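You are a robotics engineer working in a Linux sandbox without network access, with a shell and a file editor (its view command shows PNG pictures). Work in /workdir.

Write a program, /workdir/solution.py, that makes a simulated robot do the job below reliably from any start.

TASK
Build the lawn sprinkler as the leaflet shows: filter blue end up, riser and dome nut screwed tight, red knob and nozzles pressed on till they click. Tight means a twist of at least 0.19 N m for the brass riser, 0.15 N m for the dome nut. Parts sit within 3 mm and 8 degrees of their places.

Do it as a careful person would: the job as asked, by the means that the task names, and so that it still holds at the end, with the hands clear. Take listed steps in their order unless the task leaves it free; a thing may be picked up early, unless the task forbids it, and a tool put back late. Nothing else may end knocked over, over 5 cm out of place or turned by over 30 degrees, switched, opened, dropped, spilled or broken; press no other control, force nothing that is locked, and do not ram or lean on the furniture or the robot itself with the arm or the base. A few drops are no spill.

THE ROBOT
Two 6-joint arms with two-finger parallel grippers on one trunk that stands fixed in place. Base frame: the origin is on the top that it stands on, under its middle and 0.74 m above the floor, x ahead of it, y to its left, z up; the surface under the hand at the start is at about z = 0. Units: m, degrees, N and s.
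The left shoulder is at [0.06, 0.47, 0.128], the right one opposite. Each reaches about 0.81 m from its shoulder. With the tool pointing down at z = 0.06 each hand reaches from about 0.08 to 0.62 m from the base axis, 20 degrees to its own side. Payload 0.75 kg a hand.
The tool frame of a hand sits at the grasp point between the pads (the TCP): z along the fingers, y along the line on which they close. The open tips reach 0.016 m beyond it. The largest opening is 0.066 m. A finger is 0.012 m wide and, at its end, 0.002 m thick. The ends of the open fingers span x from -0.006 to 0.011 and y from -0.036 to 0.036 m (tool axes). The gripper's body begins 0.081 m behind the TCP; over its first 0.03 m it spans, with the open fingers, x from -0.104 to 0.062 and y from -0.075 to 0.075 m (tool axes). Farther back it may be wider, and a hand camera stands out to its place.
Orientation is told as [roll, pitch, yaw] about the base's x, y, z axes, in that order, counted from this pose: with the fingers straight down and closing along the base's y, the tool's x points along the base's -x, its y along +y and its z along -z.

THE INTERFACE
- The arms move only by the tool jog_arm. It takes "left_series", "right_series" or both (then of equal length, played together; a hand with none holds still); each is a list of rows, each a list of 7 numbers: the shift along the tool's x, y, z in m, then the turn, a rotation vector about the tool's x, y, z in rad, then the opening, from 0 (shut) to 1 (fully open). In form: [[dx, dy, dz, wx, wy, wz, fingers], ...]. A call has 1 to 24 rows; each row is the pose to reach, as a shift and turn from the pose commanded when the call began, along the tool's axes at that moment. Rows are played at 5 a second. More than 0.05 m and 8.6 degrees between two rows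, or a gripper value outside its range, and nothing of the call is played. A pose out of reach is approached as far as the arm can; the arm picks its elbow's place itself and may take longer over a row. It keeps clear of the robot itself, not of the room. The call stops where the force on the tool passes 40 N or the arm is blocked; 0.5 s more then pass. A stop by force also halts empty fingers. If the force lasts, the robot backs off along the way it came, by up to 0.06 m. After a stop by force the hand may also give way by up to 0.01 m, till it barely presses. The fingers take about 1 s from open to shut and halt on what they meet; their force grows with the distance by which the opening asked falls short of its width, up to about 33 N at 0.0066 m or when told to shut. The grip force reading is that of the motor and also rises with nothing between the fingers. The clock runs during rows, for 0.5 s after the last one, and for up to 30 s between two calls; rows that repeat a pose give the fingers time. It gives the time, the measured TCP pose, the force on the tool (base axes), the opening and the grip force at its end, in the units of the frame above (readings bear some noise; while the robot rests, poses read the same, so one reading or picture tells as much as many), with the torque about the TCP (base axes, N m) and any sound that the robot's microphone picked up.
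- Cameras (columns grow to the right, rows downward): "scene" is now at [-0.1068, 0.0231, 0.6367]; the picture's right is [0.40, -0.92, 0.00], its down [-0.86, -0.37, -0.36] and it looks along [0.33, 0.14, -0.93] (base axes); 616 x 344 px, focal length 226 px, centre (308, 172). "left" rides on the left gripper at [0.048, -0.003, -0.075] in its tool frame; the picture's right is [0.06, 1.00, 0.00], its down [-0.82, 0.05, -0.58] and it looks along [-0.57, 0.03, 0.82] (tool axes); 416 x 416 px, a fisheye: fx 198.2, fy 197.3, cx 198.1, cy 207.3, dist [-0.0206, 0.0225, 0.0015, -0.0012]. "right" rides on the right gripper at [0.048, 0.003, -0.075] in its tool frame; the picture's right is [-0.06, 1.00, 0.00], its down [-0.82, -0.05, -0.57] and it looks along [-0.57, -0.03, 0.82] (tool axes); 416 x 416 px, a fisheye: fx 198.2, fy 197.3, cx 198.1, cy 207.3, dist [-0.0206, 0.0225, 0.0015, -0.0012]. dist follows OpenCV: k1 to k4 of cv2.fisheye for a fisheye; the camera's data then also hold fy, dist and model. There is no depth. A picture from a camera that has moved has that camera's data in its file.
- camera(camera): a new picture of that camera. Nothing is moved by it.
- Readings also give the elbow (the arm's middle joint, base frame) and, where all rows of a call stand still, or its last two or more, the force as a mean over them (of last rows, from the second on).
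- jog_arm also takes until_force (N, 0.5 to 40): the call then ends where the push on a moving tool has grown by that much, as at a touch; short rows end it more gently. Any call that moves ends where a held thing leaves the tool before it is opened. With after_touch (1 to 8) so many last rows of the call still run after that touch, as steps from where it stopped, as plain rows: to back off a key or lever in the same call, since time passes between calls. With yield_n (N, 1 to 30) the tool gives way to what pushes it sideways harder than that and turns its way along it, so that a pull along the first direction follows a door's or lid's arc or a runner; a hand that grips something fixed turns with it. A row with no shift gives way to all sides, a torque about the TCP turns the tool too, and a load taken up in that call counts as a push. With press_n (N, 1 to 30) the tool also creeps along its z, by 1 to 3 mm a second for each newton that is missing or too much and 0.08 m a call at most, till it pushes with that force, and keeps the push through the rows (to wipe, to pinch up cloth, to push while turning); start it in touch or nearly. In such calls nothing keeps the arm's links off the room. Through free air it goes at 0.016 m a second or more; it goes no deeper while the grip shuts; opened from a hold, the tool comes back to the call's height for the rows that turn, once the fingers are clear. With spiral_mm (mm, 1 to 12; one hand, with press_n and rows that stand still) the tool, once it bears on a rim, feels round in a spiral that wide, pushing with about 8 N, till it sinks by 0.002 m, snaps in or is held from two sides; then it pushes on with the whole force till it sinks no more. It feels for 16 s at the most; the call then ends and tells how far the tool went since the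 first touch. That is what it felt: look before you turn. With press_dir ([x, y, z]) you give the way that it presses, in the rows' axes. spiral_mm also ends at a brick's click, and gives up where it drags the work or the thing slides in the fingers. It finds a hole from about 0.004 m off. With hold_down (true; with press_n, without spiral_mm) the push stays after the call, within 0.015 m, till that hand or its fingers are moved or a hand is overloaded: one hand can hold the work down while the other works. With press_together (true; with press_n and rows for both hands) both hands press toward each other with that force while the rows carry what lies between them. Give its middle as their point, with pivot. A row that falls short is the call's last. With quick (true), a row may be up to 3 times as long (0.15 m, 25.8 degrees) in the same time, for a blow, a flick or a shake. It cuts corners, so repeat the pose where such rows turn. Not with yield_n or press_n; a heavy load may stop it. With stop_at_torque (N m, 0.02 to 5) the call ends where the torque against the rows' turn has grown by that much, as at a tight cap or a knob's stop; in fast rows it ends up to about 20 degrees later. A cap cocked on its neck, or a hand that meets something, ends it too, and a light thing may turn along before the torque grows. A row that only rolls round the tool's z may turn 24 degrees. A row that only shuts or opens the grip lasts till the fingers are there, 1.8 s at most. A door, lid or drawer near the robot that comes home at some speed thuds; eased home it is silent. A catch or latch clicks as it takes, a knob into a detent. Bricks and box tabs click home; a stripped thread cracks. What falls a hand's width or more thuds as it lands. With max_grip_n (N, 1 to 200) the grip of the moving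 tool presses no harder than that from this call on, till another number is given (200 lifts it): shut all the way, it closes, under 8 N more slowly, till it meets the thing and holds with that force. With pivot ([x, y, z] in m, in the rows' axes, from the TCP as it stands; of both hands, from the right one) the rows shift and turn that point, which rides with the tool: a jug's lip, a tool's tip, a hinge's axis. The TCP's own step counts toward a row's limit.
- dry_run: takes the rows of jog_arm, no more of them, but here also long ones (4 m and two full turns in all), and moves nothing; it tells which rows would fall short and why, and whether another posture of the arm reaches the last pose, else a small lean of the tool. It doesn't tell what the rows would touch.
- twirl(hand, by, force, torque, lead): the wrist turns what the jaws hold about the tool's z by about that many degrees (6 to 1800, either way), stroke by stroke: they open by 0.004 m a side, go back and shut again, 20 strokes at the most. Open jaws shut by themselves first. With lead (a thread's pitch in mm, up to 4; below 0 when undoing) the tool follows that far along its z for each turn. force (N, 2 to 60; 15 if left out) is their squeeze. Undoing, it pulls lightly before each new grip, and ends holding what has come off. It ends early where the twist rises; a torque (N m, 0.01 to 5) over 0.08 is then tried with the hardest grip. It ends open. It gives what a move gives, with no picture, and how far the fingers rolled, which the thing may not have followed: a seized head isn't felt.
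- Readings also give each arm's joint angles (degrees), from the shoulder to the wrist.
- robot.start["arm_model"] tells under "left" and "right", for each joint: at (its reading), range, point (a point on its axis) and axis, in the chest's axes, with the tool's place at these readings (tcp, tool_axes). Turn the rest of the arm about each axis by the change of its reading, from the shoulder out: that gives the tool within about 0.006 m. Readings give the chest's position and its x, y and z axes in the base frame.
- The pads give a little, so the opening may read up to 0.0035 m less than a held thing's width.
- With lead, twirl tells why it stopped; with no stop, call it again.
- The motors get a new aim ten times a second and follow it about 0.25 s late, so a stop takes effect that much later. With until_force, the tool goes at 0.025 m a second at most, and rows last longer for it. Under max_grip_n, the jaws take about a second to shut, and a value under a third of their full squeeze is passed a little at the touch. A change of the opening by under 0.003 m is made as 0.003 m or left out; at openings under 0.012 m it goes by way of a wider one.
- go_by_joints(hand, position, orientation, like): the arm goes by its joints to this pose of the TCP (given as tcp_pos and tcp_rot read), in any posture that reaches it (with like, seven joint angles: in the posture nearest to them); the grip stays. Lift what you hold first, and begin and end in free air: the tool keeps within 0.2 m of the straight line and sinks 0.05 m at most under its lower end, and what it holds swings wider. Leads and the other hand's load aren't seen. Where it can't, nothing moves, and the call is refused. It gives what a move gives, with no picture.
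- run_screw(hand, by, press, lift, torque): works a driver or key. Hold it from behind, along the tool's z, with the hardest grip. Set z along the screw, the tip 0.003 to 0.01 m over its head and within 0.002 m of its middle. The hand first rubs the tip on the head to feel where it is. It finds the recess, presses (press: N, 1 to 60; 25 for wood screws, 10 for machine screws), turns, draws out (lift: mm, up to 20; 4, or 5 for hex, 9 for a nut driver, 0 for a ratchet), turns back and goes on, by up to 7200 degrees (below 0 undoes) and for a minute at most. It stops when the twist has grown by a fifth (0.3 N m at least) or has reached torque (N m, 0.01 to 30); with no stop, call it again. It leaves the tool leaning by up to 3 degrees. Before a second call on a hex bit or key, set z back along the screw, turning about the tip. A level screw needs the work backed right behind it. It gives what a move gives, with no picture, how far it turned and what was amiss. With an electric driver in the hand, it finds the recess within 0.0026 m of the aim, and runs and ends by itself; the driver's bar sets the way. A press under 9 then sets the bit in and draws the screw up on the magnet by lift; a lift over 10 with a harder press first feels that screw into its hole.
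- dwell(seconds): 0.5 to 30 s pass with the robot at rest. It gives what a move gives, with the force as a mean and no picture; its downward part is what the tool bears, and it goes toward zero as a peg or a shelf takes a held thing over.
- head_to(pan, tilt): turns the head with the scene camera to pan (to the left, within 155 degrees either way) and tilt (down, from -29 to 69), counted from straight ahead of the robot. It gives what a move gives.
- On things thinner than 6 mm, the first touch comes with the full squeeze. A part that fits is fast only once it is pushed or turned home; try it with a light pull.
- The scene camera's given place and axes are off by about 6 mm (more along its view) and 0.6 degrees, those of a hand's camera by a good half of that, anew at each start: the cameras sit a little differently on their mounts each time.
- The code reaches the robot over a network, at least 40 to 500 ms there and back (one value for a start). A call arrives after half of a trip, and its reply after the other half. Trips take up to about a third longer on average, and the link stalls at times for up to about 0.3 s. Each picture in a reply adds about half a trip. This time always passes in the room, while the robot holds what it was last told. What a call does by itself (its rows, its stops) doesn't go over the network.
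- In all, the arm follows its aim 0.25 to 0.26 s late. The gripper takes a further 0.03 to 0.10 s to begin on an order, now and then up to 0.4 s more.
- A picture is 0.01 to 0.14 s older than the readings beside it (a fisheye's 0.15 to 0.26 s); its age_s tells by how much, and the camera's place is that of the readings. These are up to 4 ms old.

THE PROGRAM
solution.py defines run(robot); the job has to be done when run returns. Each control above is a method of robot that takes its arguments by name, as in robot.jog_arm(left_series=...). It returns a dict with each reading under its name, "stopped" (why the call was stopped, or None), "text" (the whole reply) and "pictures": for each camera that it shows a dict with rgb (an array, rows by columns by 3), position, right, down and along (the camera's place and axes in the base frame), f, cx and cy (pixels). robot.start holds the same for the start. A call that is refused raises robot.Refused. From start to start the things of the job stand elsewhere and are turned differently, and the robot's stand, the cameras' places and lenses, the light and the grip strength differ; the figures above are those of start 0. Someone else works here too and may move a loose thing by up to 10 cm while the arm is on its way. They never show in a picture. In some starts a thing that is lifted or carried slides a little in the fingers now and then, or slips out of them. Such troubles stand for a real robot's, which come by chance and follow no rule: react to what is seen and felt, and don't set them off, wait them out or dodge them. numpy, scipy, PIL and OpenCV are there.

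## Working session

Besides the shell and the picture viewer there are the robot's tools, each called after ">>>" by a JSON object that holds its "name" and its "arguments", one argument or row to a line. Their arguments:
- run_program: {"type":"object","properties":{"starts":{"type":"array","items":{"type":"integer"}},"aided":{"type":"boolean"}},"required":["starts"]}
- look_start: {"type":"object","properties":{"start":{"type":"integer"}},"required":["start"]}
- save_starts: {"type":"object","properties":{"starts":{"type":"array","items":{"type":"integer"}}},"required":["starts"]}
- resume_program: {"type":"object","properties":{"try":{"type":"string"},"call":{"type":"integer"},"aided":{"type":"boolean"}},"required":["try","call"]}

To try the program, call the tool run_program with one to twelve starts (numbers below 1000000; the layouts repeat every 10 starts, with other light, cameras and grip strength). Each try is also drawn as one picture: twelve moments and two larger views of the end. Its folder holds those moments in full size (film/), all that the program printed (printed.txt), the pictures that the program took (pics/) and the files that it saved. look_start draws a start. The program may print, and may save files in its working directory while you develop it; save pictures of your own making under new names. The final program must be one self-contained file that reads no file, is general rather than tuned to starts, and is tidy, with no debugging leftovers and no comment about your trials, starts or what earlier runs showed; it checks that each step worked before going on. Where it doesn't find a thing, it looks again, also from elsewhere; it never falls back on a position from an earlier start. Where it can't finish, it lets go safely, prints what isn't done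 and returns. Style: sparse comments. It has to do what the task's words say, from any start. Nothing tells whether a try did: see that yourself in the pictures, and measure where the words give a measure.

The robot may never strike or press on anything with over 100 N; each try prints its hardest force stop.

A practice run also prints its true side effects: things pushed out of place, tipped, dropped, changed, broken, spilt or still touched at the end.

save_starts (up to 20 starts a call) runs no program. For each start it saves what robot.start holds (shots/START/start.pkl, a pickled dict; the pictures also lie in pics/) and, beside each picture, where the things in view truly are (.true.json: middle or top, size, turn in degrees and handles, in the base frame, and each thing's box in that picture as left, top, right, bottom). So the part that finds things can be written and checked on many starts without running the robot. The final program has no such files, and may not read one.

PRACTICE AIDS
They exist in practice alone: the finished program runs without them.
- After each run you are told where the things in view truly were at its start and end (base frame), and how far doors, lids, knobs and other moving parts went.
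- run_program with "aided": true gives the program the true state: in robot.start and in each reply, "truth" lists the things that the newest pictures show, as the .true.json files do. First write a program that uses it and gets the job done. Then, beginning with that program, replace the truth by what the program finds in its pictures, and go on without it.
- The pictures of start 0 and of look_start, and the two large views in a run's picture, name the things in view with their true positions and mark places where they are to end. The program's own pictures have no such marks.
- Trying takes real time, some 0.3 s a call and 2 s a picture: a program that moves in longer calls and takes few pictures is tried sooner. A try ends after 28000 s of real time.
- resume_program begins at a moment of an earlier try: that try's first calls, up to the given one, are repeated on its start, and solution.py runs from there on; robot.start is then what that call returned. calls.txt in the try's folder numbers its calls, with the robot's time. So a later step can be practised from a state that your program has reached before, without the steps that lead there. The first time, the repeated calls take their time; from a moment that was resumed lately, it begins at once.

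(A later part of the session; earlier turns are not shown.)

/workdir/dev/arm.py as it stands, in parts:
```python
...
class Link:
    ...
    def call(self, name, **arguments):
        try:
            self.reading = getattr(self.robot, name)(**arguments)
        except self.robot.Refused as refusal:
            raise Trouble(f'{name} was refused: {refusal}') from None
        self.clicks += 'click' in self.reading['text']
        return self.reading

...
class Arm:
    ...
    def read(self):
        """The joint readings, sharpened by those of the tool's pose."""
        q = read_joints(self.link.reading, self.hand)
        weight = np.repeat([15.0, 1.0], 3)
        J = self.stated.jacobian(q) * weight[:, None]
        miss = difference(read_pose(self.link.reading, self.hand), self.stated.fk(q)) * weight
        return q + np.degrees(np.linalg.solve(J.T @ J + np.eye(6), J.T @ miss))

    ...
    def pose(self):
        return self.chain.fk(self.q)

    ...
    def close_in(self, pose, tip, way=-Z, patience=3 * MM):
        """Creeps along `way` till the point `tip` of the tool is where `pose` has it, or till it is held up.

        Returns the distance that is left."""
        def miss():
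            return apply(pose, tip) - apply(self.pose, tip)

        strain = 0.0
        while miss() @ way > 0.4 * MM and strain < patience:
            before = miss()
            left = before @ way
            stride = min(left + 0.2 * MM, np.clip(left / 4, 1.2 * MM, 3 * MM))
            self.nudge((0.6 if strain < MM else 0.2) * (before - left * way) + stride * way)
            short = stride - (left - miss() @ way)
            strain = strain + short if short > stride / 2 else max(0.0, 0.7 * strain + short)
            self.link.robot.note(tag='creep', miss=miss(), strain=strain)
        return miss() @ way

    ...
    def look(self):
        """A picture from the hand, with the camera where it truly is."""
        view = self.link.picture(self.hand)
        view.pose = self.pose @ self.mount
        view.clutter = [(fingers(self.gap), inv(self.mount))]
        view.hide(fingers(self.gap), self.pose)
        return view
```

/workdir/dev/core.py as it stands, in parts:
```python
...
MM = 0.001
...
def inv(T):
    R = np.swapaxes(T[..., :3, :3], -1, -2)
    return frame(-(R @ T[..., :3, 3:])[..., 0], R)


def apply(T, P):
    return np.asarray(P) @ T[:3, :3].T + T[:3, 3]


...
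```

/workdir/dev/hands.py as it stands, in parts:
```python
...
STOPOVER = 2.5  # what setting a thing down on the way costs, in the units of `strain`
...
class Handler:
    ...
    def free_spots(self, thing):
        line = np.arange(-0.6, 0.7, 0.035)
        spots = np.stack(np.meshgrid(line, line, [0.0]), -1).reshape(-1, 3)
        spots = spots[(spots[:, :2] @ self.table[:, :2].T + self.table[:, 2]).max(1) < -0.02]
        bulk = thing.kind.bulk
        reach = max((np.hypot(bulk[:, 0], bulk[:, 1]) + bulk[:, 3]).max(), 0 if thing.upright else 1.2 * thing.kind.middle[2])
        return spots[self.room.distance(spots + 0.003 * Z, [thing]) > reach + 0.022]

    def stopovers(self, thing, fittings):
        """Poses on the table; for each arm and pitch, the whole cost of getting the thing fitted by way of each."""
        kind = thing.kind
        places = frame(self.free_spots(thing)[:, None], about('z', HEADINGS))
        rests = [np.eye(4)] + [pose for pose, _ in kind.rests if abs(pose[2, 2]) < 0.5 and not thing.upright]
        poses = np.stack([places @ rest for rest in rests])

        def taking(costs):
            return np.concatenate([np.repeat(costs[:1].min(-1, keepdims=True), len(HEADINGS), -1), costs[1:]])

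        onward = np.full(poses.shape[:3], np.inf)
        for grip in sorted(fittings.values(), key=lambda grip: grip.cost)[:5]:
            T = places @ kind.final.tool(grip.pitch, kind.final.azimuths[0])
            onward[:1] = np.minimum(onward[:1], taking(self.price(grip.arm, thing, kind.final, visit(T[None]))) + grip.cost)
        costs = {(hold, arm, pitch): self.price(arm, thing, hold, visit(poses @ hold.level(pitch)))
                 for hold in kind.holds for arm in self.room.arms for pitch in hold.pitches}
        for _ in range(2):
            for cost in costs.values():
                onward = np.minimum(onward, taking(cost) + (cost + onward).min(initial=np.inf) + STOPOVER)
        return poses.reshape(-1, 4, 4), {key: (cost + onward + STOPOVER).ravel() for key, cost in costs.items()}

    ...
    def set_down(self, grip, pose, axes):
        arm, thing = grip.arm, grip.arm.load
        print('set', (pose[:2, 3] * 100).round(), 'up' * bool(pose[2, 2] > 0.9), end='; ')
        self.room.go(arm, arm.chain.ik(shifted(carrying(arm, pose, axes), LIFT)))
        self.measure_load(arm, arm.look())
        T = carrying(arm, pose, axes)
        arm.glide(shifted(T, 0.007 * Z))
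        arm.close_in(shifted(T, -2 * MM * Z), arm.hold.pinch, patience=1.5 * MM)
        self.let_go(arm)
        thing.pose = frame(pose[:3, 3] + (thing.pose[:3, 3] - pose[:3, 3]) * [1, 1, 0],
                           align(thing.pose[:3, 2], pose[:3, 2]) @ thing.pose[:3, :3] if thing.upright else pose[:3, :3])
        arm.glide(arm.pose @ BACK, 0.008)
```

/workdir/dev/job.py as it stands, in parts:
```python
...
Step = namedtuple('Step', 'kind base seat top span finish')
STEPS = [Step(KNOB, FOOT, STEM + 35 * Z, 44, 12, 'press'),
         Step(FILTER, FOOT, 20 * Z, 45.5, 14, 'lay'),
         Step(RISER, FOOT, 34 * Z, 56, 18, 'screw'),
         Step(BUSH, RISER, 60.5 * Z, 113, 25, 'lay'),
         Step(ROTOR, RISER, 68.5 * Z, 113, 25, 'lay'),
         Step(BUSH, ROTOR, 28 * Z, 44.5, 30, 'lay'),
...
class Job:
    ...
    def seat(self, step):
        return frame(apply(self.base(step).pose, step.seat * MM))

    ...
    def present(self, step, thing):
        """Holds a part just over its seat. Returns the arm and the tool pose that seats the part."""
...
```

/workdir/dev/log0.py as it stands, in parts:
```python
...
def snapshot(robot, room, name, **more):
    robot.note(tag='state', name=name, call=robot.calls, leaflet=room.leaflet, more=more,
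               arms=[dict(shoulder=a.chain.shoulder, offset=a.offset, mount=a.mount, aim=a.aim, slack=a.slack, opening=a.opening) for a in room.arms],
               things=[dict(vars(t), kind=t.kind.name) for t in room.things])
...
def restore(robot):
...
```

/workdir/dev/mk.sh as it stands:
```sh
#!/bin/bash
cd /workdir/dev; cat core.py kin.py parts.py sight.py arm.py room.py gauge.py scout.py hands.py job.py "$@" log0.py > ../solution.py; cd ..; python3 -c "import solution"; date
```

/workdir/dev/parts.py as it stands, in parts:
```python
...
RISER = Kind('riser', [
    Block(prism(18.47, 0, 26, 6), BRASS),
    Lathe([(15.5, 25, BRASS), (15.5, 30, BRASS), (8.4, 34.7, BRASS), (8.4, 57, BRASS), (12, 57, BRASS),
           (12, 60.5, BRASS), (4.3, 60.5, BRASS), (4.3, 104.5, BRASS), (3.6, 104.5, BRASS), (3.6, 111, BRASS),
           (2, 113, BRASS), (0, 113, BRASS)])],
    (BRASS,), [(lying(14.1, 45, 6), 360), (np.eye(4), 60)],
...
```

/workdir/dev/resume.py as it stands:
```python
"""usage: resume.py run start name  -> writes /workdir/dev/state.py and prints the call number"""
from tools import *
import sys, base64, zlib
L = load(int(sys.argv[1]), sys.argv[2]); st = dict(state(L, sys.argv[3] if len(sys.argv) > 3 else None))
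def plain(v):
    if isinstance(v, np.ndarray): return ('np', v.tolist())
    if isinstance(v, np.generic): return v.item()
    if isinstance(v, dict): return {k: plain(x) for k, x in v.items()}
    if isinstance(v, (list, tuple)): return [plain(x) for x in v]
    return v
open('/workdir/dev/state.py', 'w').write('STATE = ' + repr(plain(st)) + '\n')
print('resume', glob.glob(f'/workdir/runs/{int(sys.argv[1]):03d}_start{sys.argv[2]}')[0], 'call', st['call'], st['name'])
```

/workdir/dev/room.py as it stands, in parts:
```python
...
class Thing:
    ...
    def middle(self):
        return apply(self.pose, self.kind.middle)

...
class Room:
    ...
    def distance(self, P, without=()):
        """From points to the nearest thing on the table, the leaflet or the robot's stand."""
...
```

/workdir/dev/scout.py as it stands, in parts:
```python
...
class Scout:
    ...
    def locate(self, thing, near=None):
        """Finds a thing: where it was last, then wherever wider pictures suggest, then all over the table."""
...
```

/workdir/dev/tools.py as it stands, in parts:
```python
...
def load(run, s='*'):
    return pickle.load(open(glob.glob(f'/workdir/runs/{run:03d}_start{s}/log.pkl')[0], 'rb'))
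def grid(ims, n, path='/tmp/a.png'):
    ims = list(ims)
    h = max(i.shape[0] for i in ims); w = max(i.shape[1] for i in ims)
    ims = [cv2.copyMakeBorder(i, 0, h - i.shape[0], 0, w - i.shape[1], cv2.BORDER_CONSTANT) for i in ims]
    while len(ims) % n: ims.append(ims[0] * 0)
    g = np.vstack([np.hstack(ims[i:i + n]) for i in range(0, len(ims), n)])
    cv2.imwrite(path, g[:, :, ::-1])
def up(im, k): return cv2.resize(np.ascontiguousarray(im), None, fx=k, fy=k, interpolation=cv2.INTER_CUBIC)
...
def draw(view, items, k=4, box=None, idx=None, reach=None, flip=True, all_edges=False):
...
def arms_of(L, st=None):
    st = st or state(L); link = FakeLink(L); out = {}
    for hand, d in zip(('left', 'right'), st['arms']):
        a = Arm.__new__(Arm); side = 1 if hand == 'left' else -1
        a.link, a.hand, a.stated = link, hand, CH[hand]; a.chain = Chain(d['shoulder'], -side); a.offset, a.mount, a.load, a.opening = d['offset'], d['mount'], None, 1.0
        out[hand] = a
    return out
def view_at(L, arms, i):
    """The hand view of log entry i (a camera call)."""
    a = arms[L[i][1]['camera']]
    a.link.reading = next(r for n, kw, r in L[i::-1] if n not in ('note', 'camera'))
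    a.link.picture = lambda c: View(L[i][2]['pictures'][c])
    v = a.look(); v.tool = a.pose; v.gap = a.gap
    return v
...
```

>>> {"name": "resume_program", "arguments": {
  "try": "018_start11",
  "call": 131,
  "aided": true
}}

```text
start 11: the program ran to its end; ended at 472 s after 81 calls; force stops 0; side effects: none; picture: runs/022_start11/film.png
truly, at the start (base frame, m): sprinkler foot middle [0.347, 0.125, 0.023], turned 134.0 degrees; water filter middle [0.439, -0.097, 0.018], turned 47.0 degrees; nylon bush middle [0.17, -0.082, 0.018], turned 35.0 degrees; nylon bush middle [0.211, -0.054, 0.018], turned 35.0 degrees; sprinkler rotor middle [0.52, 0.339, 0.016], turned 32.0 degrees; brass riser middle [0.547, 0.035, 0.013], turned -88.0 degrees; spray nozzle middle [0.483, 0.183, 0.008], turned 161.0 degrees; spray nozzle middle [0.479, -0.01, 0.008], turned 53.0 degrees; spray nozzle middle [0.596, 0.22, 0.008], turned 158.0 degrees; dome nut middle [0.419, -0.041, 0.012], turned -31.0 degrees; flow knob middle [0.387, -0.13, 0.008], turned -137.0 degrees; leaflet middle [0.227, 0.3, 0.133], turned 58.0 degrees; parts board middle [0.213, -0.052, 0.01], turned 35.0 degrees
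truly, at the end (base frame, m): sprinkler foot middle [0.347, 0.125, 0.023], turned 134.0 degrees; water filter middle [0.362, 0.109, 0.04], turned 41.0 degrees; nylon bush middle [0.17, -0.082, 0.018], turned 35.0 degrees; nylon bush middle [0.211, -0.054, 0.018], turned 35.0 degrees; sprinkler rotor middle [0.52, 0.339, 0.016], turned 32.0 degrees; brass riser middle [0.548, 0.035, 0.013], turned -70.0 degrees; spray nozzle middle [0.483, 0.183, 0.008], turned 161.0 degrees; spray nozzle middle [0.479, -0.01, 0.008], turned 53.0 degrees; spray nozzle middle [0.596, 0.22, 0.008], turned 158.0 degrees; dome nut middle [0.419, -0.041, 0.012], turned -31.0 degrees; flow knob middle [0.319, 0.154, 0.044], turned 122.0 degrees; parts board middle [0.213, -0.052, 0.01], turned 35.0 degrees; leaflet middle [0.227, 0.3, 0.133], turned 58.0 degrees
take red knob right 35.0 1.5; set [49. 10.] up; take red knob left 10.0 0.8; left 9.3 [ 0.7 -0.3  9.3]
6 [0.2 0.5 7.2] [2.2, -2.5, 1.4] 12 [0.2 0.3 2. ] [3.7, -4.6, 5.0] 18 [0.5 0.4 0.5] [2.2, -2.8, 17.7] 24 [0.5 0.5 0.2] [1.7, -0.7, 25.0] 30 [ 0.2  0.6 -1.3] [3.0, -3.5, 26.4] [([0.347, 0.125, 0.023], 134.0, 0)] [([0.319, 0.154, 0.044], 122.0, 0)]
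take filter right -25.0 0.8; left 11.7 [-0.9  1.1 11.7]
[([0.347, 0.125, 0.023], 134.0, 0)] [([0.362, 0.109, 0.04], 41.0, 0)]
```

```bash
cd /workdir/dev; export PYTHONPATH=$PYTHONPATH:.; python3 notes.py 22 11 inhand,creep,foot,mark,events | cut -c1-420; cat > /tmp/v.py <<'E'
from tools import *
import sys
L = load(int(sys.argv[1]), sys.argv[2]); idx = [i for i, (n, kw, r) in enumerate(L) if n == 'camera']
print(idx)
sel = [idx[int(k)] for k in sys.argv[3].split(',')]
ims = []
for i in sel:
    p = list(L[i][2]['pictures'].values())[0]['rgb']
    im = up(np.asarray(p)[110:330, 90:310], 2).copy() if len(sys.argv) < 5 else np.asarray(p).copy()
    cv2.putText(im, str(i), (5, 20), 0, 0.7, (255, 0, 255), 2); ims.append(im)
grid(ims, 4 if len(ims) > 6 else 3)
E
cp /tmp/v.py pv.py; python3 pv.py 22 11 -10,-9,-8,-7,-4,-3,-2,-1
```

```text
22 creep -2.2,2.5,-3.6 | -1.5,1.4,-2.5 | -1.3,0.3,-1.3 | -0.0,0.5,-0.1
22 inhand red knob [0.92 0.91] 131 wide 0.3 -0.0 0.0 0.0 -0.6 -0.2 near 0.3 -0.0 -0.1 0.0 -0.4 -0.3
32 creep 0.9,-0.5,-7.6
50 creep -0.3,1.0,-5.1 | -0.3,0.9,-4.8 | 0.7,-0.1,-2.0 | 0.8,-0.6,0.2
50 inhand red knob [0.79 0.81] 111 wide 0.1 0.0 -0.7 -0.6 -5.1 1.1 near 0.0 0.1 -1.0 -0.3 -1.5 0.9
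51 foot  q0.82 s0.00 n263 0.3 0.2 0.5 0.3 0.0 -0.1
52 mark red knob q0.80 s0.00 n27 -0.4 -0.1 -0.0 -0.0 -0.0 0.0
77 creep -0.1,0.7,-19.7 | 0.3,0.1,-16.1 | 0.1,-0.4,-13.6 | -0.7,0.5,-10.6 | -0.5,0.2,-9.5 | -0.7,0.3,-9.3
101 creep -1.3,1.4,-5.3 | -0.7,1.5,-3.0 | 0.3,1.7,-1.5 | 0.7,0.3,-0.9 | 0.5,0.4,0.5
101 inhand filter [0.98 0.98] 34 wide 0.3 -0.0 -0.9 -0.0 6.2 -0.0 near -0.5 -0.0 -0.5 0.0 0.3 0.0
102 foot  q0.91 s0.00 n233 -0.1 -0.1 0.2 -0.1 0.1 -0.2
103 mark filter q1.00 s0.00 n68 0.0 0.2 -0.2 0.0 0.0 -0.0
128 creep -1.6,-0.7,-37.4 | -1.1,-0.1,-32.6 | -0.4,1.0,-26.3 | -0.7,0.1,-24.4 | 0.4,0.5,-19.6 | -0.5,-0.4,-18.5 | 0.3,-1.1,-16.2 | 1.2,-0.4,-11.5 | 0.9,-1.1,-11.7
[3, 7, 21, 31, 35, 49, 66, 73, 76, 80, 84, 100, 123, 124, 127]
```

View /tmp/a.png

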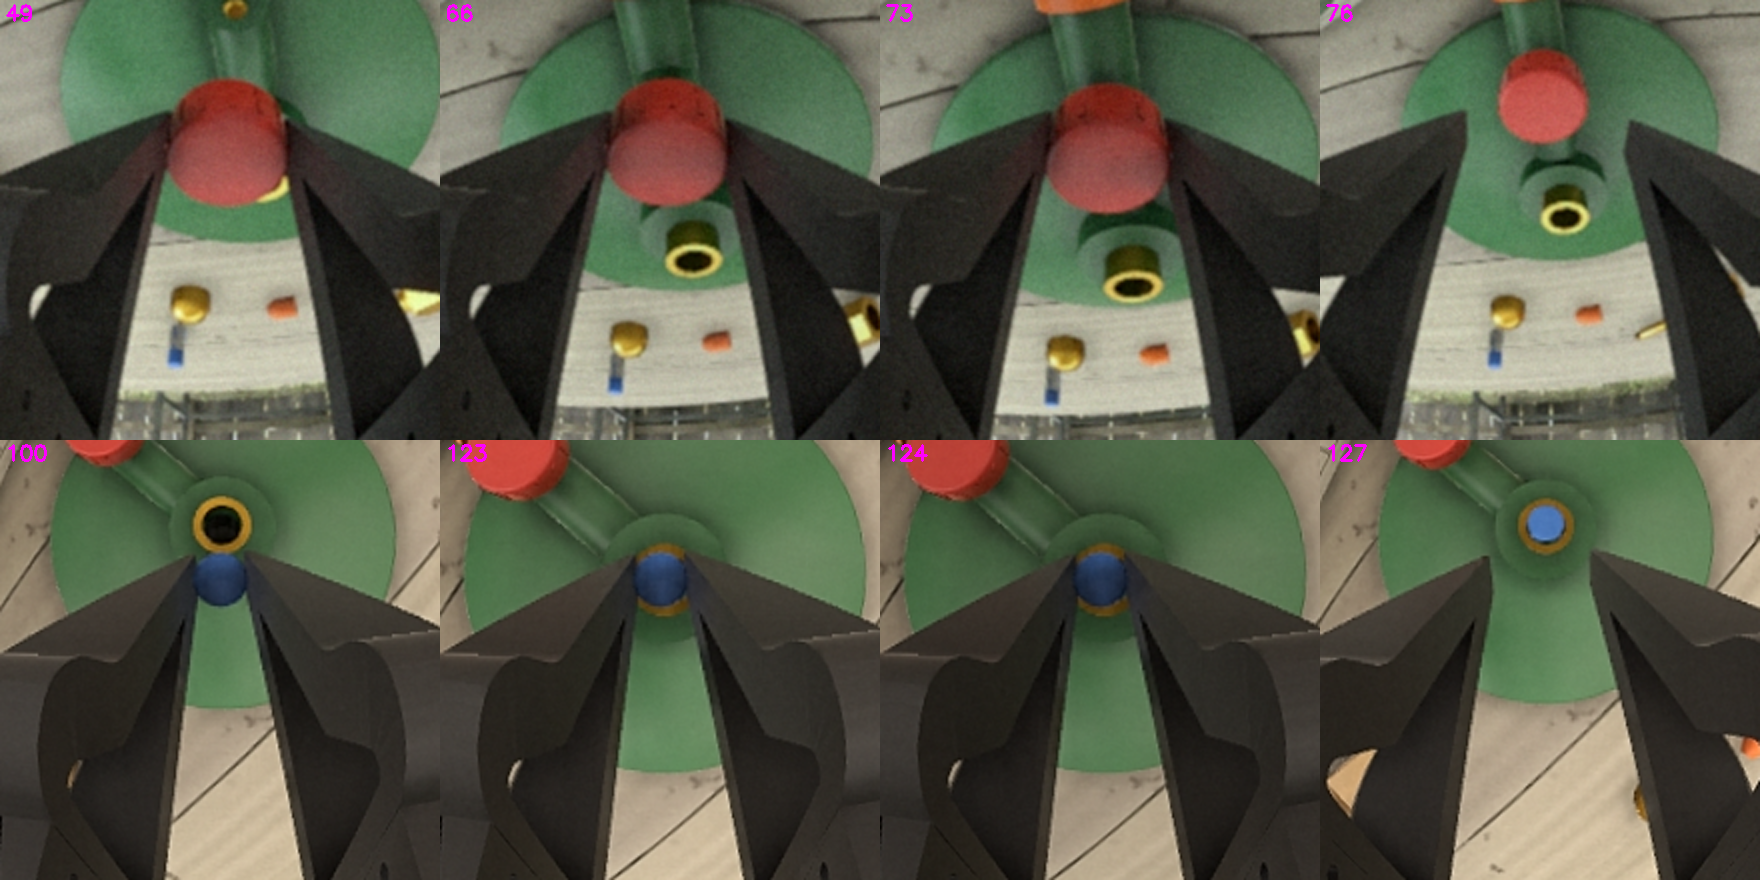

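```bash
cd /workdir/dev; export PYTHONPATH=$PYTHONPATH:.; python3 - <<'E'
from tools import *
L = load(22, 11)
for i in list(range(60, 76)):
    n, kw, r = L[i]
    if n == 'jog_arm':
        T = r.get('truth'); print(i, r['left_wrist_force'], r['left_finger_gap'], r['left_tcp_pos'], [l for l in r['text'].split('\n') if not l.startswith(('left', 'right', 'chest', 'head', 'time'))])
print(L[73][2].keys())
for t in L[76][2]['truth'] if isinstance(L[76][2]['truth'], list) else L[76][2]['truth']['things']:
    if 'knob' in t['name'] or 'foot' in t['name']: print(t)
E
ls ../runs/022_start11; cat ../runs/022_start11/printed.txt | tail -3
```

```text
60 [1.1, -0.6, 1.3] 0.029 [0.3194, 0.1538, 0.0649] []
62 [-1.0, 0.8, 6.4] 0.029 [0.3192, 0.1541, 0.0638] []
64 [-1.0, 1.3, 11.3] 0.029 [0.3193, 0.154, 0.0636] []
67 [2.2, -2.5, 1.4] 0.029 [0.3189, 0.1548, 0.0615] []
68 [3.7, -4.6, 5.0] 0.029 [0.3188, 0.1545, 0.0563] []
69 [2.2, -2.8, 17.7] 0.029 [0.3191, 0.1546, 0.0548] ['heard: snap']
70 [1.7, -0.7, 25.0] 0.029 [0.319, 0.1546, 0.0545] []
71 [3.0, -3.5, 26.4] 0.029 [0.3186, 0.1547, 0.0531] []
72 [3.7, -2.1, 4.0] 0.029 [0.3185, 0.1546, 0.0529] []
74 [1.3, -2.3, 0.7] 0.0419 [0.3179, 0.1557, 0.0518] []
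75 [0.2, 0.3, -3.2] 0.0419 [0.314, 0.1624, 0.0955] []
dict_keys(['stopped', 'text', 'taken', 'truth', 'pictures'])
{'name': 'sprinkler foot', 'centre': [0.347, 0.125, 0.023], 'size': [0.212, 0.17, 0.046], 'yaw': 134.0, 'tilt': 0, 'foot_top_z': [0.0, 0.046]}
{'name': 'flow knob', 'centre': [0.319, 0.154, 0.044], 'size': [0.03, 0.03, 0.016], 'yaw': 122.0, 'tilt': 0, 'foot_top_z': [0.036, 0.052]}
calls.txt
film
film.png
log.pkl
pics
printed.txt
solution.py
6 [0.2 0.5 7.2] [2.2, -2.5, 1.4] 12 [0.2 0.3 2. ] [3.7, -4.6, 5.0] 18 [0.5 0.4 0.5] [2.2, -2.8, 17.7] 24 [0.5 0.5 0.2] [1.7, -0.7, 25.0] 30 [ 0.2  0.6 -1.3] [3.0, -3.5, 26.4] [([0.347, 0.125, 0.023], 134.0, 0)] [([0.319, 0.154, 0.044], 122.0, 0)]
take filter right -25.0 0.8; left 11.7 [-0.9  1.1 11.7]
[([0.347, 0.125, 0.023], 134.0, 0)] [([0.362, 0.109, 0.04], 41.0, 0)]
```

View /workdir/runs/022_start11/film.png

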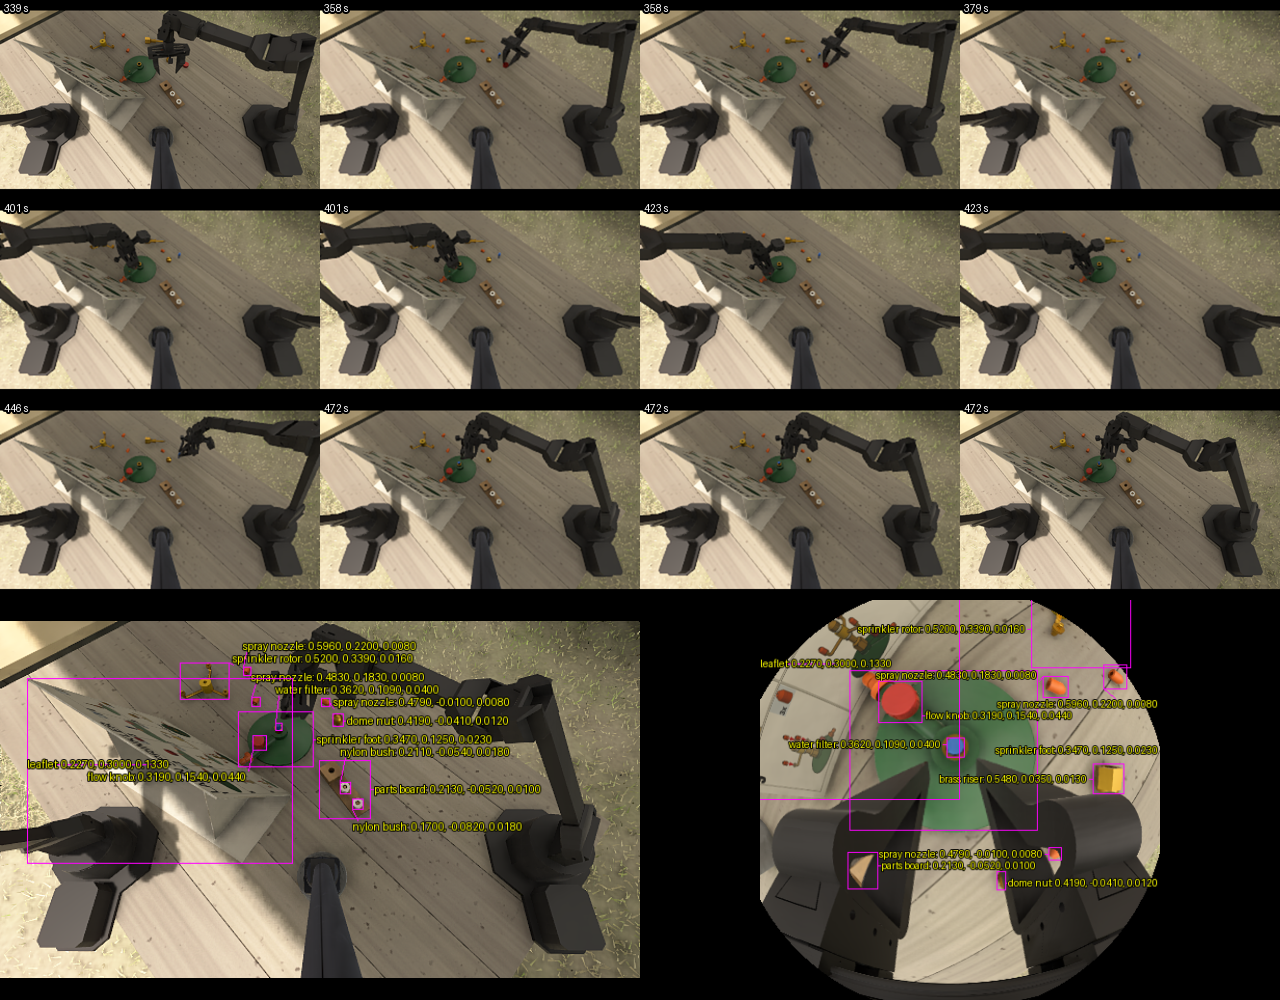

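```bash
cd /workdir/dev; export PYTHONPATH=$PYTHONPATH:.; python3 - <<'E'
from tools import *
for run in (18, 22):
  L = load(run, 11); last = None
  for i, (n, kw, r) in enumerate(L):
    T = r.get('truth')
    if T:
        T = T if isinstance(T, list) else T['things']
        for t in T:
            if 'riser' in t['name']:
                v = (t['centre'], t['yaw'], t['tilt'])
                if v != last: print(run, i, v); last = v
E
grep -rhoE "heard: .*" ../runs/*/calls.txt | sort | uniq -c
```

```text
18 0 ([0.547, 0.035, 0.013], -88.0, 96)
22 0 ([0.547, 0.035, 0.013], -88.0, 96)
22 47 ([0.548, 0.035, 0.013], -70.0, 96)
```

```bash
cd /workdir/dev; export PYTHONPATH=$PYTHONPATH:.; python3 - <<'E'
from tools import *
L = load(22, 11)
for i, (n, kw, r) in enumerate(L[:50]):
    T = r.get('truth')
    if T:
        T = T if isinstance(T, list) else T['things']
        print(i, n, [(t['centre'], t['yaw']) for t in T if 'riser' in t['name']], [(t['centre'], t['yaw']) for t in T if 'knob' in t['name']], r.get('right_tcp_pos'), r.get('left_tcp_pos'))
E
python3 pv.py 22 11 2,3,4,5 full
```

```text
0 start [([0.547, 0.035, 0.013], -88.0)] [([0.387, -0.13, 0.008], -137.0)] [0.2553, -0.0248, 0.1439] [0.2914, 0.5801, 0.4461]
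1 jog_arm [([0.547, 0.035, 0.013], -88.0)] [([0.387, -0.13, 0.008], -137.0)] [0.4076, -0.1501, 0.0549] [0.2912, 0.5802, 0.4459]
2 jog_arm [([0.547, 0.035, 0.013], -88.0)] [([0.387, -0.13, 0.008], -137.0)] [0.4075, -0.1502, 0.0547] [0.2911, 0.5802, 0.4459]
3 camera [([0.547, 0.035, 0.013], -88.0)] [([0.387, -0.13, 0.008], -137.0)] None None
5 jog_arm [([0.547, 0.035, 0.013], -88.0)] [([0.387, -0.13, 0.008], -137.0)] [0.3979, -0.1403, 0.0339] [0.2911, 0.5802, 0.4459]
7 camera [([0.547, 0.035, 0.013], -88.0)] [([0.387, -0.13, 0.008], -137.0)] None None
9 jog_arm [([0.547, 0.035, 0.013], -88.0)] [([0.387, -0.13, 0.008], -137.0)] [0.3922, -0.1352, 0.0233] [0.291, 0.5802, 0.4459]
10 jog_arm [([0.547, 0.035, 0.013], -88.0)] [([0.387, -0.13, 0.008], -137.0)] [0.3913, -0.1355, 0.0218] [0.291, 0.5802, 0.4459]
12 jog_arm [([0.547, 0.035, 0.013], -88.0)] [([0.387, -0.13, 0.008], -137.0)] [0.3906, -0.1344, 0.0207] [0.291, 0.5802, 0.4459]
14 jog_arm [([0.547, 0.035, 0.013], -88.0)] [([0.387, -0.13, 0.008], -137.0)] [0.3904, -0.1333, 0.0195] [0.2909, 0.5802, 0.4459]
16 jog_arm [([0.547, 0.035, 0.013], -88.0)] [([0.387, -0.13, 0.008], -137.0)] [0.3891, -0.1334, 0.0183] [0.2909, 0.5802, 0.4459]
18 jog_arm [([0.547, 0.035, 0.013], -88.0)] [([0.386, -0.13, 0.008], -137.0)] [0.3885, -0.1332, 0.0181] [0.2909, 0.5802, 0.4458]
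19 jog_arm [([0.547, 0.035, 0.013], -88.0)] [([0.386, -0.13, 0.044], -137.0)] [0.3887, -0.1328, 0.0542] [0.291, 0.5803, 0.4458]
20 jog_arm [([0.547, 0.035, 0.013], -88.0)] [([0.481, 0.104, 0.048], 143.0)] [0.4766, 0.1018, 0.0606] [0.2909, 0.5803, 0.4459]
21 camera [([0.547, 0.035, 0.013], -88.0)] [([0.481, 0.104, 0.048], 143.0)] None None
23 jog_arm [([0.547, 0.035, 0.013], -88.0)] [([0.483, 0.1, 0.014], 143.0)] [0.4781, 0.0984, 0.0267] [0.2909, 0.5803, 0.4459]
24 jog_arm [([0.547, 0.035, 0.013], -88.0)] [([0.484, 0.102, 0.016], 143.0)] [0.4793, 0.0999, 0.029] [0.2909, 0.5803, 0.4459]
26 jog_arm [([0.547, 0.035, 0.013], -88.0)] [([0.483, 0.101, 0.008], 141.0)] [0.4793, 0.1003, 0.0289] [0.2908, 0.5803, 0.4459]
27 jog_arm [([0.547, 0.035, 0.013], -88.0)] [([0.483, 0.101, 0.008], 141.0)] [0.4664, 0.0791, 0.065] [0.2908, 0.5804, 0.4459]
28 jog_arm [([0.547, 0.035, 0.013], -88.0)] [([0.483, 0.101, 0.008], 141.0)] [0.3057, -0.5774, 0.4474] [0.2907, 0.5804, 0.4459]
29 jog_arm [([0.547, 0.035, 0.013], -88.0)] [([0.483, 0.101, 0.008], 141.0)] [0.2908, -0.5804, 0.4485] [0.2907, 0.5804, 0.4459]
30 jog_arm [([0.547, 0.035, 0.013], -88.0)] [([0.483, 0.101, 0.008], 141.0)] [0.2904, -0.5805, 0.448] [0.477, 0.1048, 0.0652]
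31 camera [([0.547, 0.035, 0.013], -88.0)] [([0.483, 0.101, 0.008], 141.0)] None None
33 jog_arm [([0.547, 0.035, 0.013], -88.0)] [([0.483, 0.101, 0.008], 141.0)] [0.2903, -0.5804, 0.448] [0.4799, 0.1027, 0.0355]
35 camera [([0.547, 0.035, 0.013], -88.0)] [([0.483, 0.101, 0.008], 141.0)] None None
37 jog_arm [([0.547, 0.035, 0.013], -88.0)] [([0.483, 0.101, 0.008], 141.0)] [0.2902, -0.5804, 0.4479] [0.4828, 0.1001, 0.0253]
38 jog_arm [([0.547, 0.035, 0.013], -88.0)] [([0.483, 0.101, 0.008], 141.0)] [0.2902, -0.5804, 0.4478] [0.4839, 0.0993, 0.025]
40 jog_arm [([0.547, 0.035, 0.013], -88.0)] [([0.483, 0.101, 0.008], 141.0)] [0.2901, -0.5804, 0.4477] [0.4839, 0.0994, 0.0247]
42 jog_arm [([0.547, 0.035, 0.013], -88.0)] [([0.483, 0.101, 0.008], 141.0)] [0.29, -0.5804, 0.4477] [0.4829, 0.1004, 0.0219]
44 jog_arm [([0.547, 0.035, 0.013], -88.0)] [([0.483, 0.101, 0.008], 141.0)] [0.29, -0.5805, 0.4477] [0.4827, 0.1009, 0.0197]
46 jog_arm [([0.547, 0.035, 0.013], -88.0)] [([0.483, 0.101, 0.008], 142.0)] [0.2899, -0.5805, 0.4476] [0.4827, 0.1011, 0.0189]
47 jog_arm [([0.548, 0.035, 0.013], -70.0)] [([0.484, 0.1, 0.041], 141.0)] [0.2898, -0.5805, 0.4475] [0.4832, 0.0999, 0.0519]
48 jog_arm [([0.548, 0.035, 0.013], -70.0)] [([0.333, 0.13, 0.069], 121.0)] [0.2896, -0.5807, 0.4474] [0.3328, 0.1299, 0.0795]
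49 camera [([0.548, 0.035, 0.013], -70.0)] [([0.333, 0.13, 0.069], 121.0)] None None
[3, 7, 21, 31, 35, 49, 66, 73, 76, 80, 84, 100, 123, 124, 127]
```

View /tmp/a.png

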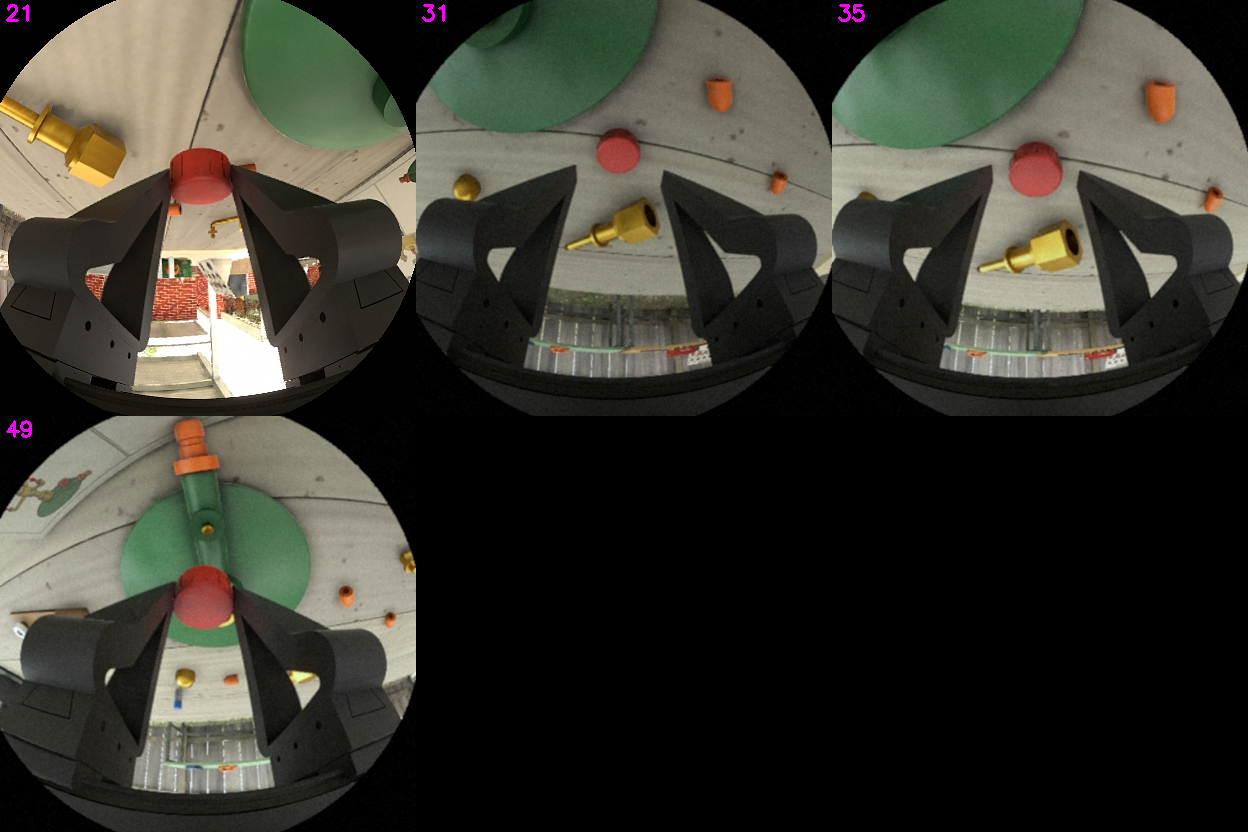

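```bash
cd /workdir/dev; export PYTHONPATH=$PYTHONPATH:.; python3 - <<'E'
import re
def sub(f, a, b, n=1):
    s = open(f).read(); assert a in s, (f, a); open(f, 'w').write(s.replace(a, b, n))
sub('job.py', 'STEM + 35 * Z', 'STEM + 36 * Z'); sub('job.py', 'FOOT, 20 * Z', 'FOOT, 22 * Z')
sub('arm.py', "self.clicks += 'click' in self.reading['text']", "self.clicks += any(sound in self.reading['text'] for sound in ('click', 'snap'))")
sub('arm.py', "strain = strain + short if short > stride / 2 else", "strain = strain + min(short, stride) if short > stride / 2 else")
sub('hands.py', '''        bulk = thing.kind.bulk
        reach = max((np.hypot(bulk[:, 0], bulk[:, 1]) + bulk[:, 3]).max(), 0 if thing.upright else 1.2 * thing.kind.middle[2])
        return spots[self.room.distance(spots + 0.003 * Z, [thing]) > reach + 0.022]
''', '''        return spots[self.room.distance(spots, [thing]) > 0.025]

    def crowding(self, thing, poses):
        """What it costs to leave a thing in each of many poses."""
        bulk = thing.kind.bulk
        P = (poses[..., None, :3, :3] @ bulk[:, :3, None])[..., 0] + poses[..., None, :3, 3]
        room = (self.room.distance(P * [1, 1, 0], [thing]) - bulk[:, 3]).min(-1)
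        return np.where(room > 0.012, 0.02 / np.clip(room, 0.012, 0.04) - 0.5, np.inf)
''')
sub('hands.py', '''        poses = np.stack([places @ rest for rest in rests])
''', '''        poses = np.stack([places @ rest for rest in rests])
        stop = self.crowding(thing, poses) + STOPOVER
''')
sub('hands.py', "(cost + onward).min(initial=np.inf) + STOPOVER)", "(cost + stop + onward).min(initial=np.inf))")
sub('hands.py', "(cost + onward + STOPOVER).ravel()", "(cost + stop + onward).ravel()")
sub('hands.py', "patience=1.5 * MM)", "patience=3.5 * MM)")
E
cat > e11.py <<'E'
def show(robot, arm, *names):
    r = arm.link.reading; T = r['truth'] if isinstance(r['truth'], list) else r['truth']['things']
    print([(*(np.array(t['centre']) * 1000).astype(int).tolist(), t['yaw'], t['tilt']) for n in names for t in T if n in t['name']], 'q6', round(arm.read[5], 1), 'z', round(arm.pose[2, 3] / MM, 1),
          r[arm.hand + '_wrist_force'], r[arm.hand + '_moment'][2], [l for l in r['text'].split('\n') if not l.startswith(('left', 'right', 'chest', 'head', 'time'))])
def main(robot):
    link, room, scout, more = restore(robot)
    job = Job(link, room, scout)
    for k, step in enumerate(STEPS[:2]):
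        thing = next(t for t in room.things if t.kind is step.kind); thing.pose = job.seat(step)
    step = STEPS[2]
    thing = next(t for t in room.things if t.kind is step.kind)
    try: arm, T = job.present(step, thing)
    except Trouble as e:
        print(e); scout.locate(thing, thing.middle); arm, T = job.present(step, thing)
    tip = arm.grasp[:3, 3]
    left = arm.close_in(T, tip)
    print('left', round(left / MM, 1), ((apply(arm.pose, tip) - apply(T, tip)) / MM).round(1))
    show(robot, arm, 'riser', 'foot')
    snapshot(robot, room, 'onthread', hand=arm.hand, grasp=arm.grasp, T=T)
    arm.look()
    for k in range(3):
        link.call('twirl', hand=arm.hand, by=240, force=15, torque=0.25)
        show(robot, arm, 'riser', 'foot')
E
python3 resume.py 22 11; ./mk.sh state.py e11.py; timeout 500 python3 plan.py 1 0
```

```text
resume /workdir/runs/022_start11 call 212 step1
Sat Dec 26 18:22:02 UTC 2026
1 24s kno R0 >35,-0 L-10 =0.5 | fil R-25 =1.5 | ris R110 >35,-12ly L-45 >38,24 L0 =0.5 | bus R-17 >35,-0 L-5 =0.7 | rot L0 =0.5 | bus L-10 =1.1 | nut R-5 >31,-0 L0 =0.6 | noz L90 >45,23ly L-45 >42,28 L-5 =0.6 | noz R55 >31,-0 L-5 =0.6 | noz L110 >48,30ly L-45 >45,31 L0 =0.7 |
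0 17s drag[4. 0.] kno R-17 =1.2 | fil R-17 =1.7 | ris R-130 >28,-22ly L-45 >21,31 L0 =1.1 | bus R-17 =1.6 | rot L-10 =0.7 | bus R-17 =2.0 | nut L0 =1.2 | noz L-90 >30,20ly L-45 >31,21 L-5 =0.7 | noz L45 >28,35 L-10 =0.9 | noz L-90 >30,20ly L-45 >31,21 L-17 =1.2 |
```

>>> {"name": "resume_program", "arguments": {
  "try": "022_start11",
  "call": 212,
  "aided": true
}}

```text
start 11: the program ran to its end; ended at 725 s after 86 calls; force stops 0; side effects: sp riser is still touched; picture: runs/023_start11/film.png
truly, at the start (base frame, m): sprinkler foot middle [0.347, 0.125, 0.023], turned 134.0 degrees; water filter middle [0.439, -0.097, 0.018], turned 47.0 degrees; nylon bush middle [0.17, -0.082, 0.018], turned 35.0 degrees; nylon bush middle [0.211, -0.054, 0.018], turned 35.0 degrees; sprinkler rotor middle [0.52, 0.339, 0.016], turned 32.0 degrees; brass riser middle [0.547, 0.035, 0.013], turned -88.0 degrees; spray nozzle middle [0.483, 0.183, 0.008], turned 161.0 degrees; spray nozzle middle [0.479, -0.01, 0.008], turned 53.0 degrees; spray nozzle middle [0.596, 0.22, 0.008], turned 158.0 degrees; dome nut middle [0.419, -0.041, 0.012], turned -31.0 degrees; flow knob middle [0.387, -0.13, 0.008], turned -137.0 degrees; leaflet middle [0.227, 0.3, 0.133], turned 58.0 degrees; parts board middle [0.213, -0.052, 0.01], turned 35.0 degrees
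truly, at the end (base frame, m): sprinkler foot middle [0.347, 0.125, 0.023], turned 134.0 degrees; nylon bush middle [0.17, -0.082, 0.018], turned 35.0 degrees; nylon bush middle [0.211, -0.054, 0.018], turned 35.0 degrees; sprinkler rotor middle [0.52, 0.339, 0.016], turned 32.0 degrees; brass riser middle [0.362, 0.109, 0.094], turned -112.0 degrees; spray nozzle middle [0.483, 0.183, 0.008], turned 161.0 degrees; spray nozzle middle [0.479, -0.01, 0.008], turned 53.0 degrees; spray nozzle middle [0.596, 0.22, 0.008], turned 158.0 degrees; dome nut middle [0.419, -0.041, 0.012], turned -31.0 degrees; flow knob middle [0.319, 0.154, 0.044], turned 122.0 degrees; parts board middle [0.213, -0.052, 0.01], turned 35.0 degrees; leaflet middle [0.227, 0.3, 0.133], turned 58.0 degrees
take riser left 110.0 1.8; set [39. 24.] ; take riser left -45.0 1.9; set [38. 24.] up; take riser left 0.0 0.4; the riser is not where it was
take riser left 0.0 0.4; left 14.1 [-0.3 -0.6 14.1]
[(364, 111, 103, -119.0, 4), (347, 125, 23, 134.0, 0)] q6 76.2 z 82.2 [-0.5, -0.3, 8.3] 0.04 []
[(360, 107, 103, 17.0, 2), (347, 125, 23, 134.0, 0)] q6 -90.4 z 82.2 [-0.4, -0.1, 0.6] 0.01 ['fingers rolled: 240.0', 'strokes: 3']
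[(362, 109, 95, 129.0, 0), (347, 125, 23, 134.0, 0)] q6 -154.4 z 79.8 [-0.4, 1.6, -0.4] 0.03 ['fingers rolled: 240.0', 'strokes: 2']
[(362, 109, 94, -112.0, 0), (347, 125, 23, 134.0, 0)] q6 -35.9 z 73.4 [-1.5, 0.3, 0.5] 0.03 ['fingers rolled: 240.0', 'strokes: 3']
```

```bash
cd /workdir/dev; export PYTHONPATH=$PYTHONPATH:.; python3 notes.py 23 11 inhand,foot,mark,events,refresh | cut -c1-220; python3 - <<'E'
from tools import *
L = load(23, 11); last = None
for i, (n, kw, r) in enumerate(L):
    T = r.get('truth')
    if T and n != 'camera':
        T = T if isinstance(T, list) else T['things']
        for t in T:
            if 'riser' in t['name']:
                v = (*(np.array(t['centre']) * 1000).astype(int).tolist(), int(t['yaw']), t['tilt'])
                if v != last: print(i, v, end=' '); last = v
E
python3 pv.py 23 11 1,2,4,5,6,7,-2,-1 full
```

```text
5 refresh riser q0.85 s0.86 n180 1.7 -3.3 -0.6 0.0 0.0 -0.3
9 refresh riser q0.89 s0.88 n203 -0.2 0.2 -0.0 -0.0 0.0 -0.4
28 inhand riser [0.88 0.88] 200 wide -1.6 0.0 -1.3 -0.0 3.5 -0.0 near -1.7 0.0 -1.1 -0.1 3.3 0.0
47 refresh riser q0.67 s0.85 n245 7.7 -3.1 0.2 0.0 -0.0 1.0
52 refresh riser q0.57 s0.85 n286 1.4 1.1 1.2 0.0 -0.0 0.5
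53 refresh riser q0.57 s0.85 n285 1.4 1.0 1.2 0.0 -0.0 0.5
70 inhand riser [0.7  0.69] 272 wide 2.8 0.2 1.1 0.2 4.7 -0.7 near 2.7 0.1 0.9 0.0 4.3 -0.4
85 refresh riser q0.51 s0.93 n197 1.4 -0.2 0.2 -0.0 -0.0 -0.9
86 refresh riser q0.51 s0.93 n196 1.3 -0.1 0.3 -0.0 -0.0 -1.3
101 refresh riser q0.61 s0.91 n204 -0.0 -0.2 0.3 -0.0 0.0 -4.2
105 refresh riser q0.61 s0.90 n280 1.0 0.9 -0.2 -0.0 0.0 -0.5
122 inhand riser [0.62 0.63] 342 wide -0.7 -0.2 -1.4 -0.2 -3.5 -1.1 near -0.6 -0.2 -1.3 -0.2 -3.2 -1.1
123 foot  q0.86 s0.00 n228 -0.7 -0.4 -0.1 0.0 -0.3 -0.1
124 mark riser q0.77 s0.00 n45 -0.2 0.0 0.3 0.0 -0.0 0.0
0 (548, 35, 13, -70, 96) 23 (547, 35, 13, -93, 95) 24 (545, 37, 41, -88, 96) 25 (440, 270, 80, 136, 97) 26 (423, 286, 47, 133, 100) 29 (421, 287, 19, 138, 97) 30 (421, 287, 17, 138, 97) 32 (420, 287, 15, 138, 97) 34 (420, 286, 15, 138, 97) 40 (421, 286, 15, 139, 97) 42 (425, 284, 13, 110, 97) 43 (427, 282, 13, 43, 96) 65 (427, 282, 13, 54, 96) 66 (426, 283, 46, 49, 95) 67 (375, 247, 88, 49, 12) 68 (379, 241, 89, 61, 1) 71 (379, 240, 60, 61, 4) 72 (379, 240, 59, 61, 4) 74 (379, 240, 58, 61, 4) 76 (379, 239, 58, 61, 4) 80 (381, 242, 57, 61, 0) 117 (381, 242, 57, 60, 0) 118 (381, 243, 89, 59, 0) 119 (391, 139, 120, -142, 1) 120 (387, 125, 124, -119, 1) 125 (364, 111, 121, -119, 4) 126 (364, 111, 119, -119, 4) 128 (364, 111, 116, -119, 3) 130 (364, 111, 113, -119, 3) 132 (364, 111, 109, -119, 3) 134 (364, 111, 108, -119, 4) 136 (364, 111, 105, -119, 4) 138 (364, 111, 103, -119, 4) 144 (360, 107, 103, 17, 2) 145 (362, 109, 95, 129, 0) 146 (362, 109, 94, -112, 0) [4, 8, 27, 46, 51, 69, 84, 88, 94, 100, 104, 121, 143]
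```

View /tmp/a.png

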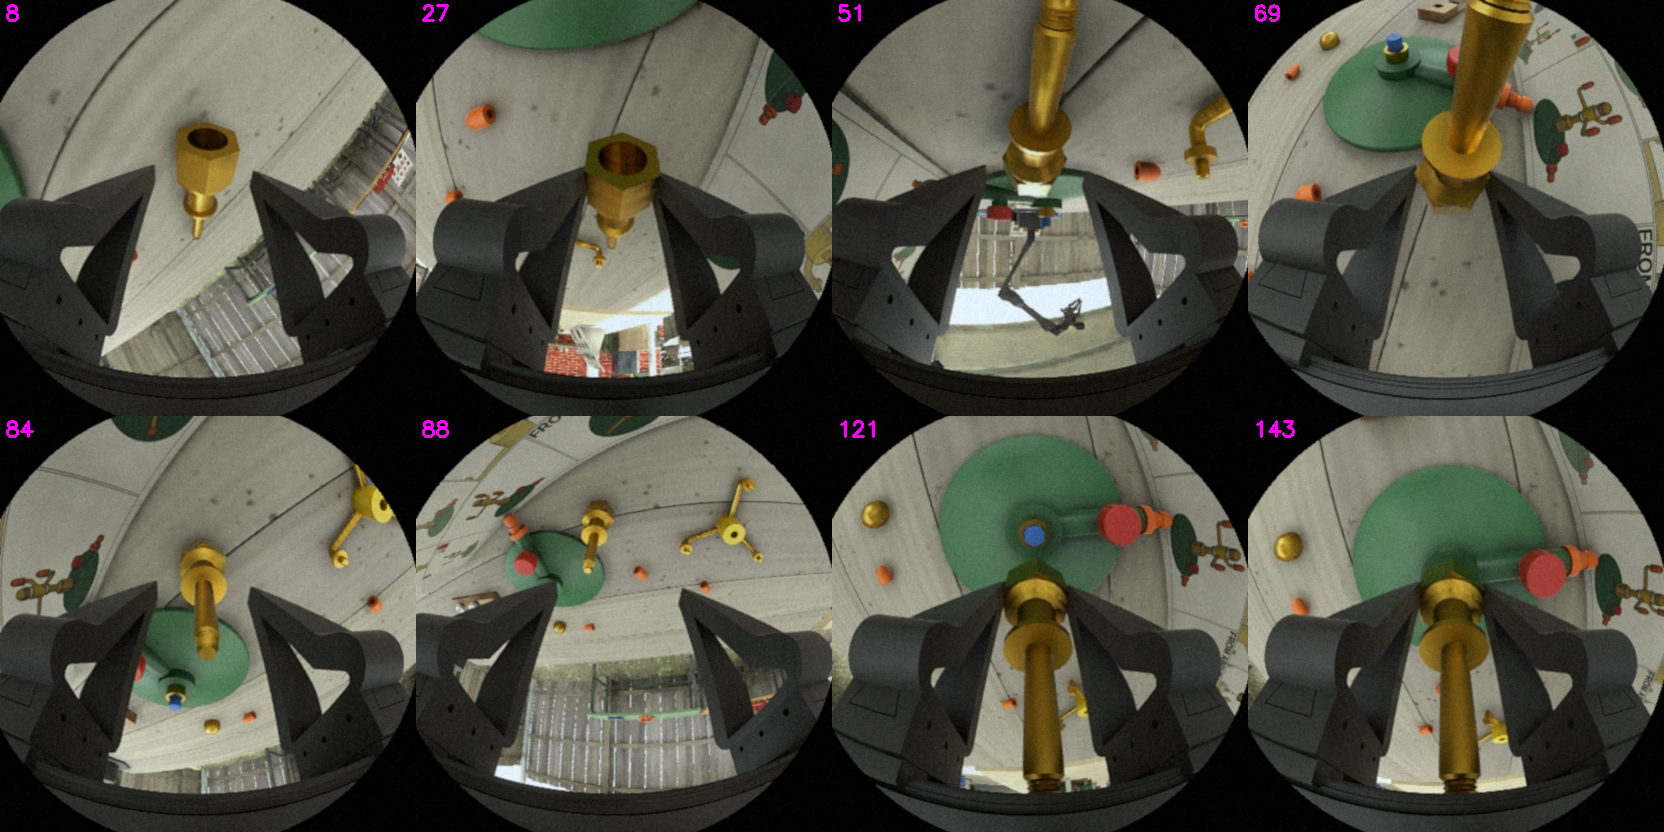

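```bash
cd /workdir/dev; export PYTHONPATH=$PYTHONPATH:.; cat > /tmp/o.py <<'E'
from tools import *
L = load(23, 11); arms = arms_of(L); ims = []
for i, tag in ((69, 70), (104, 105), (121, 122)):
    v = view_at(L, arms, i); kw = L[tag][1]
    pose = kw['pose'] if 'pose' in kw else kw['tool'] @ kw['near']
    items = [(RISER.solids, inv(v.pose) @ pose)] + v.clutter
    box = (150, 0, 300, 230) if i == 69 else (130, 110, 290, 400)
    ims.append(draw(v, items, 4 if i == 69 else 3, box, idx=[0], reach=3, flip=False))
grid(ims, 3)
E
python3 /tmp/o.py
```

```text
(no output)
```

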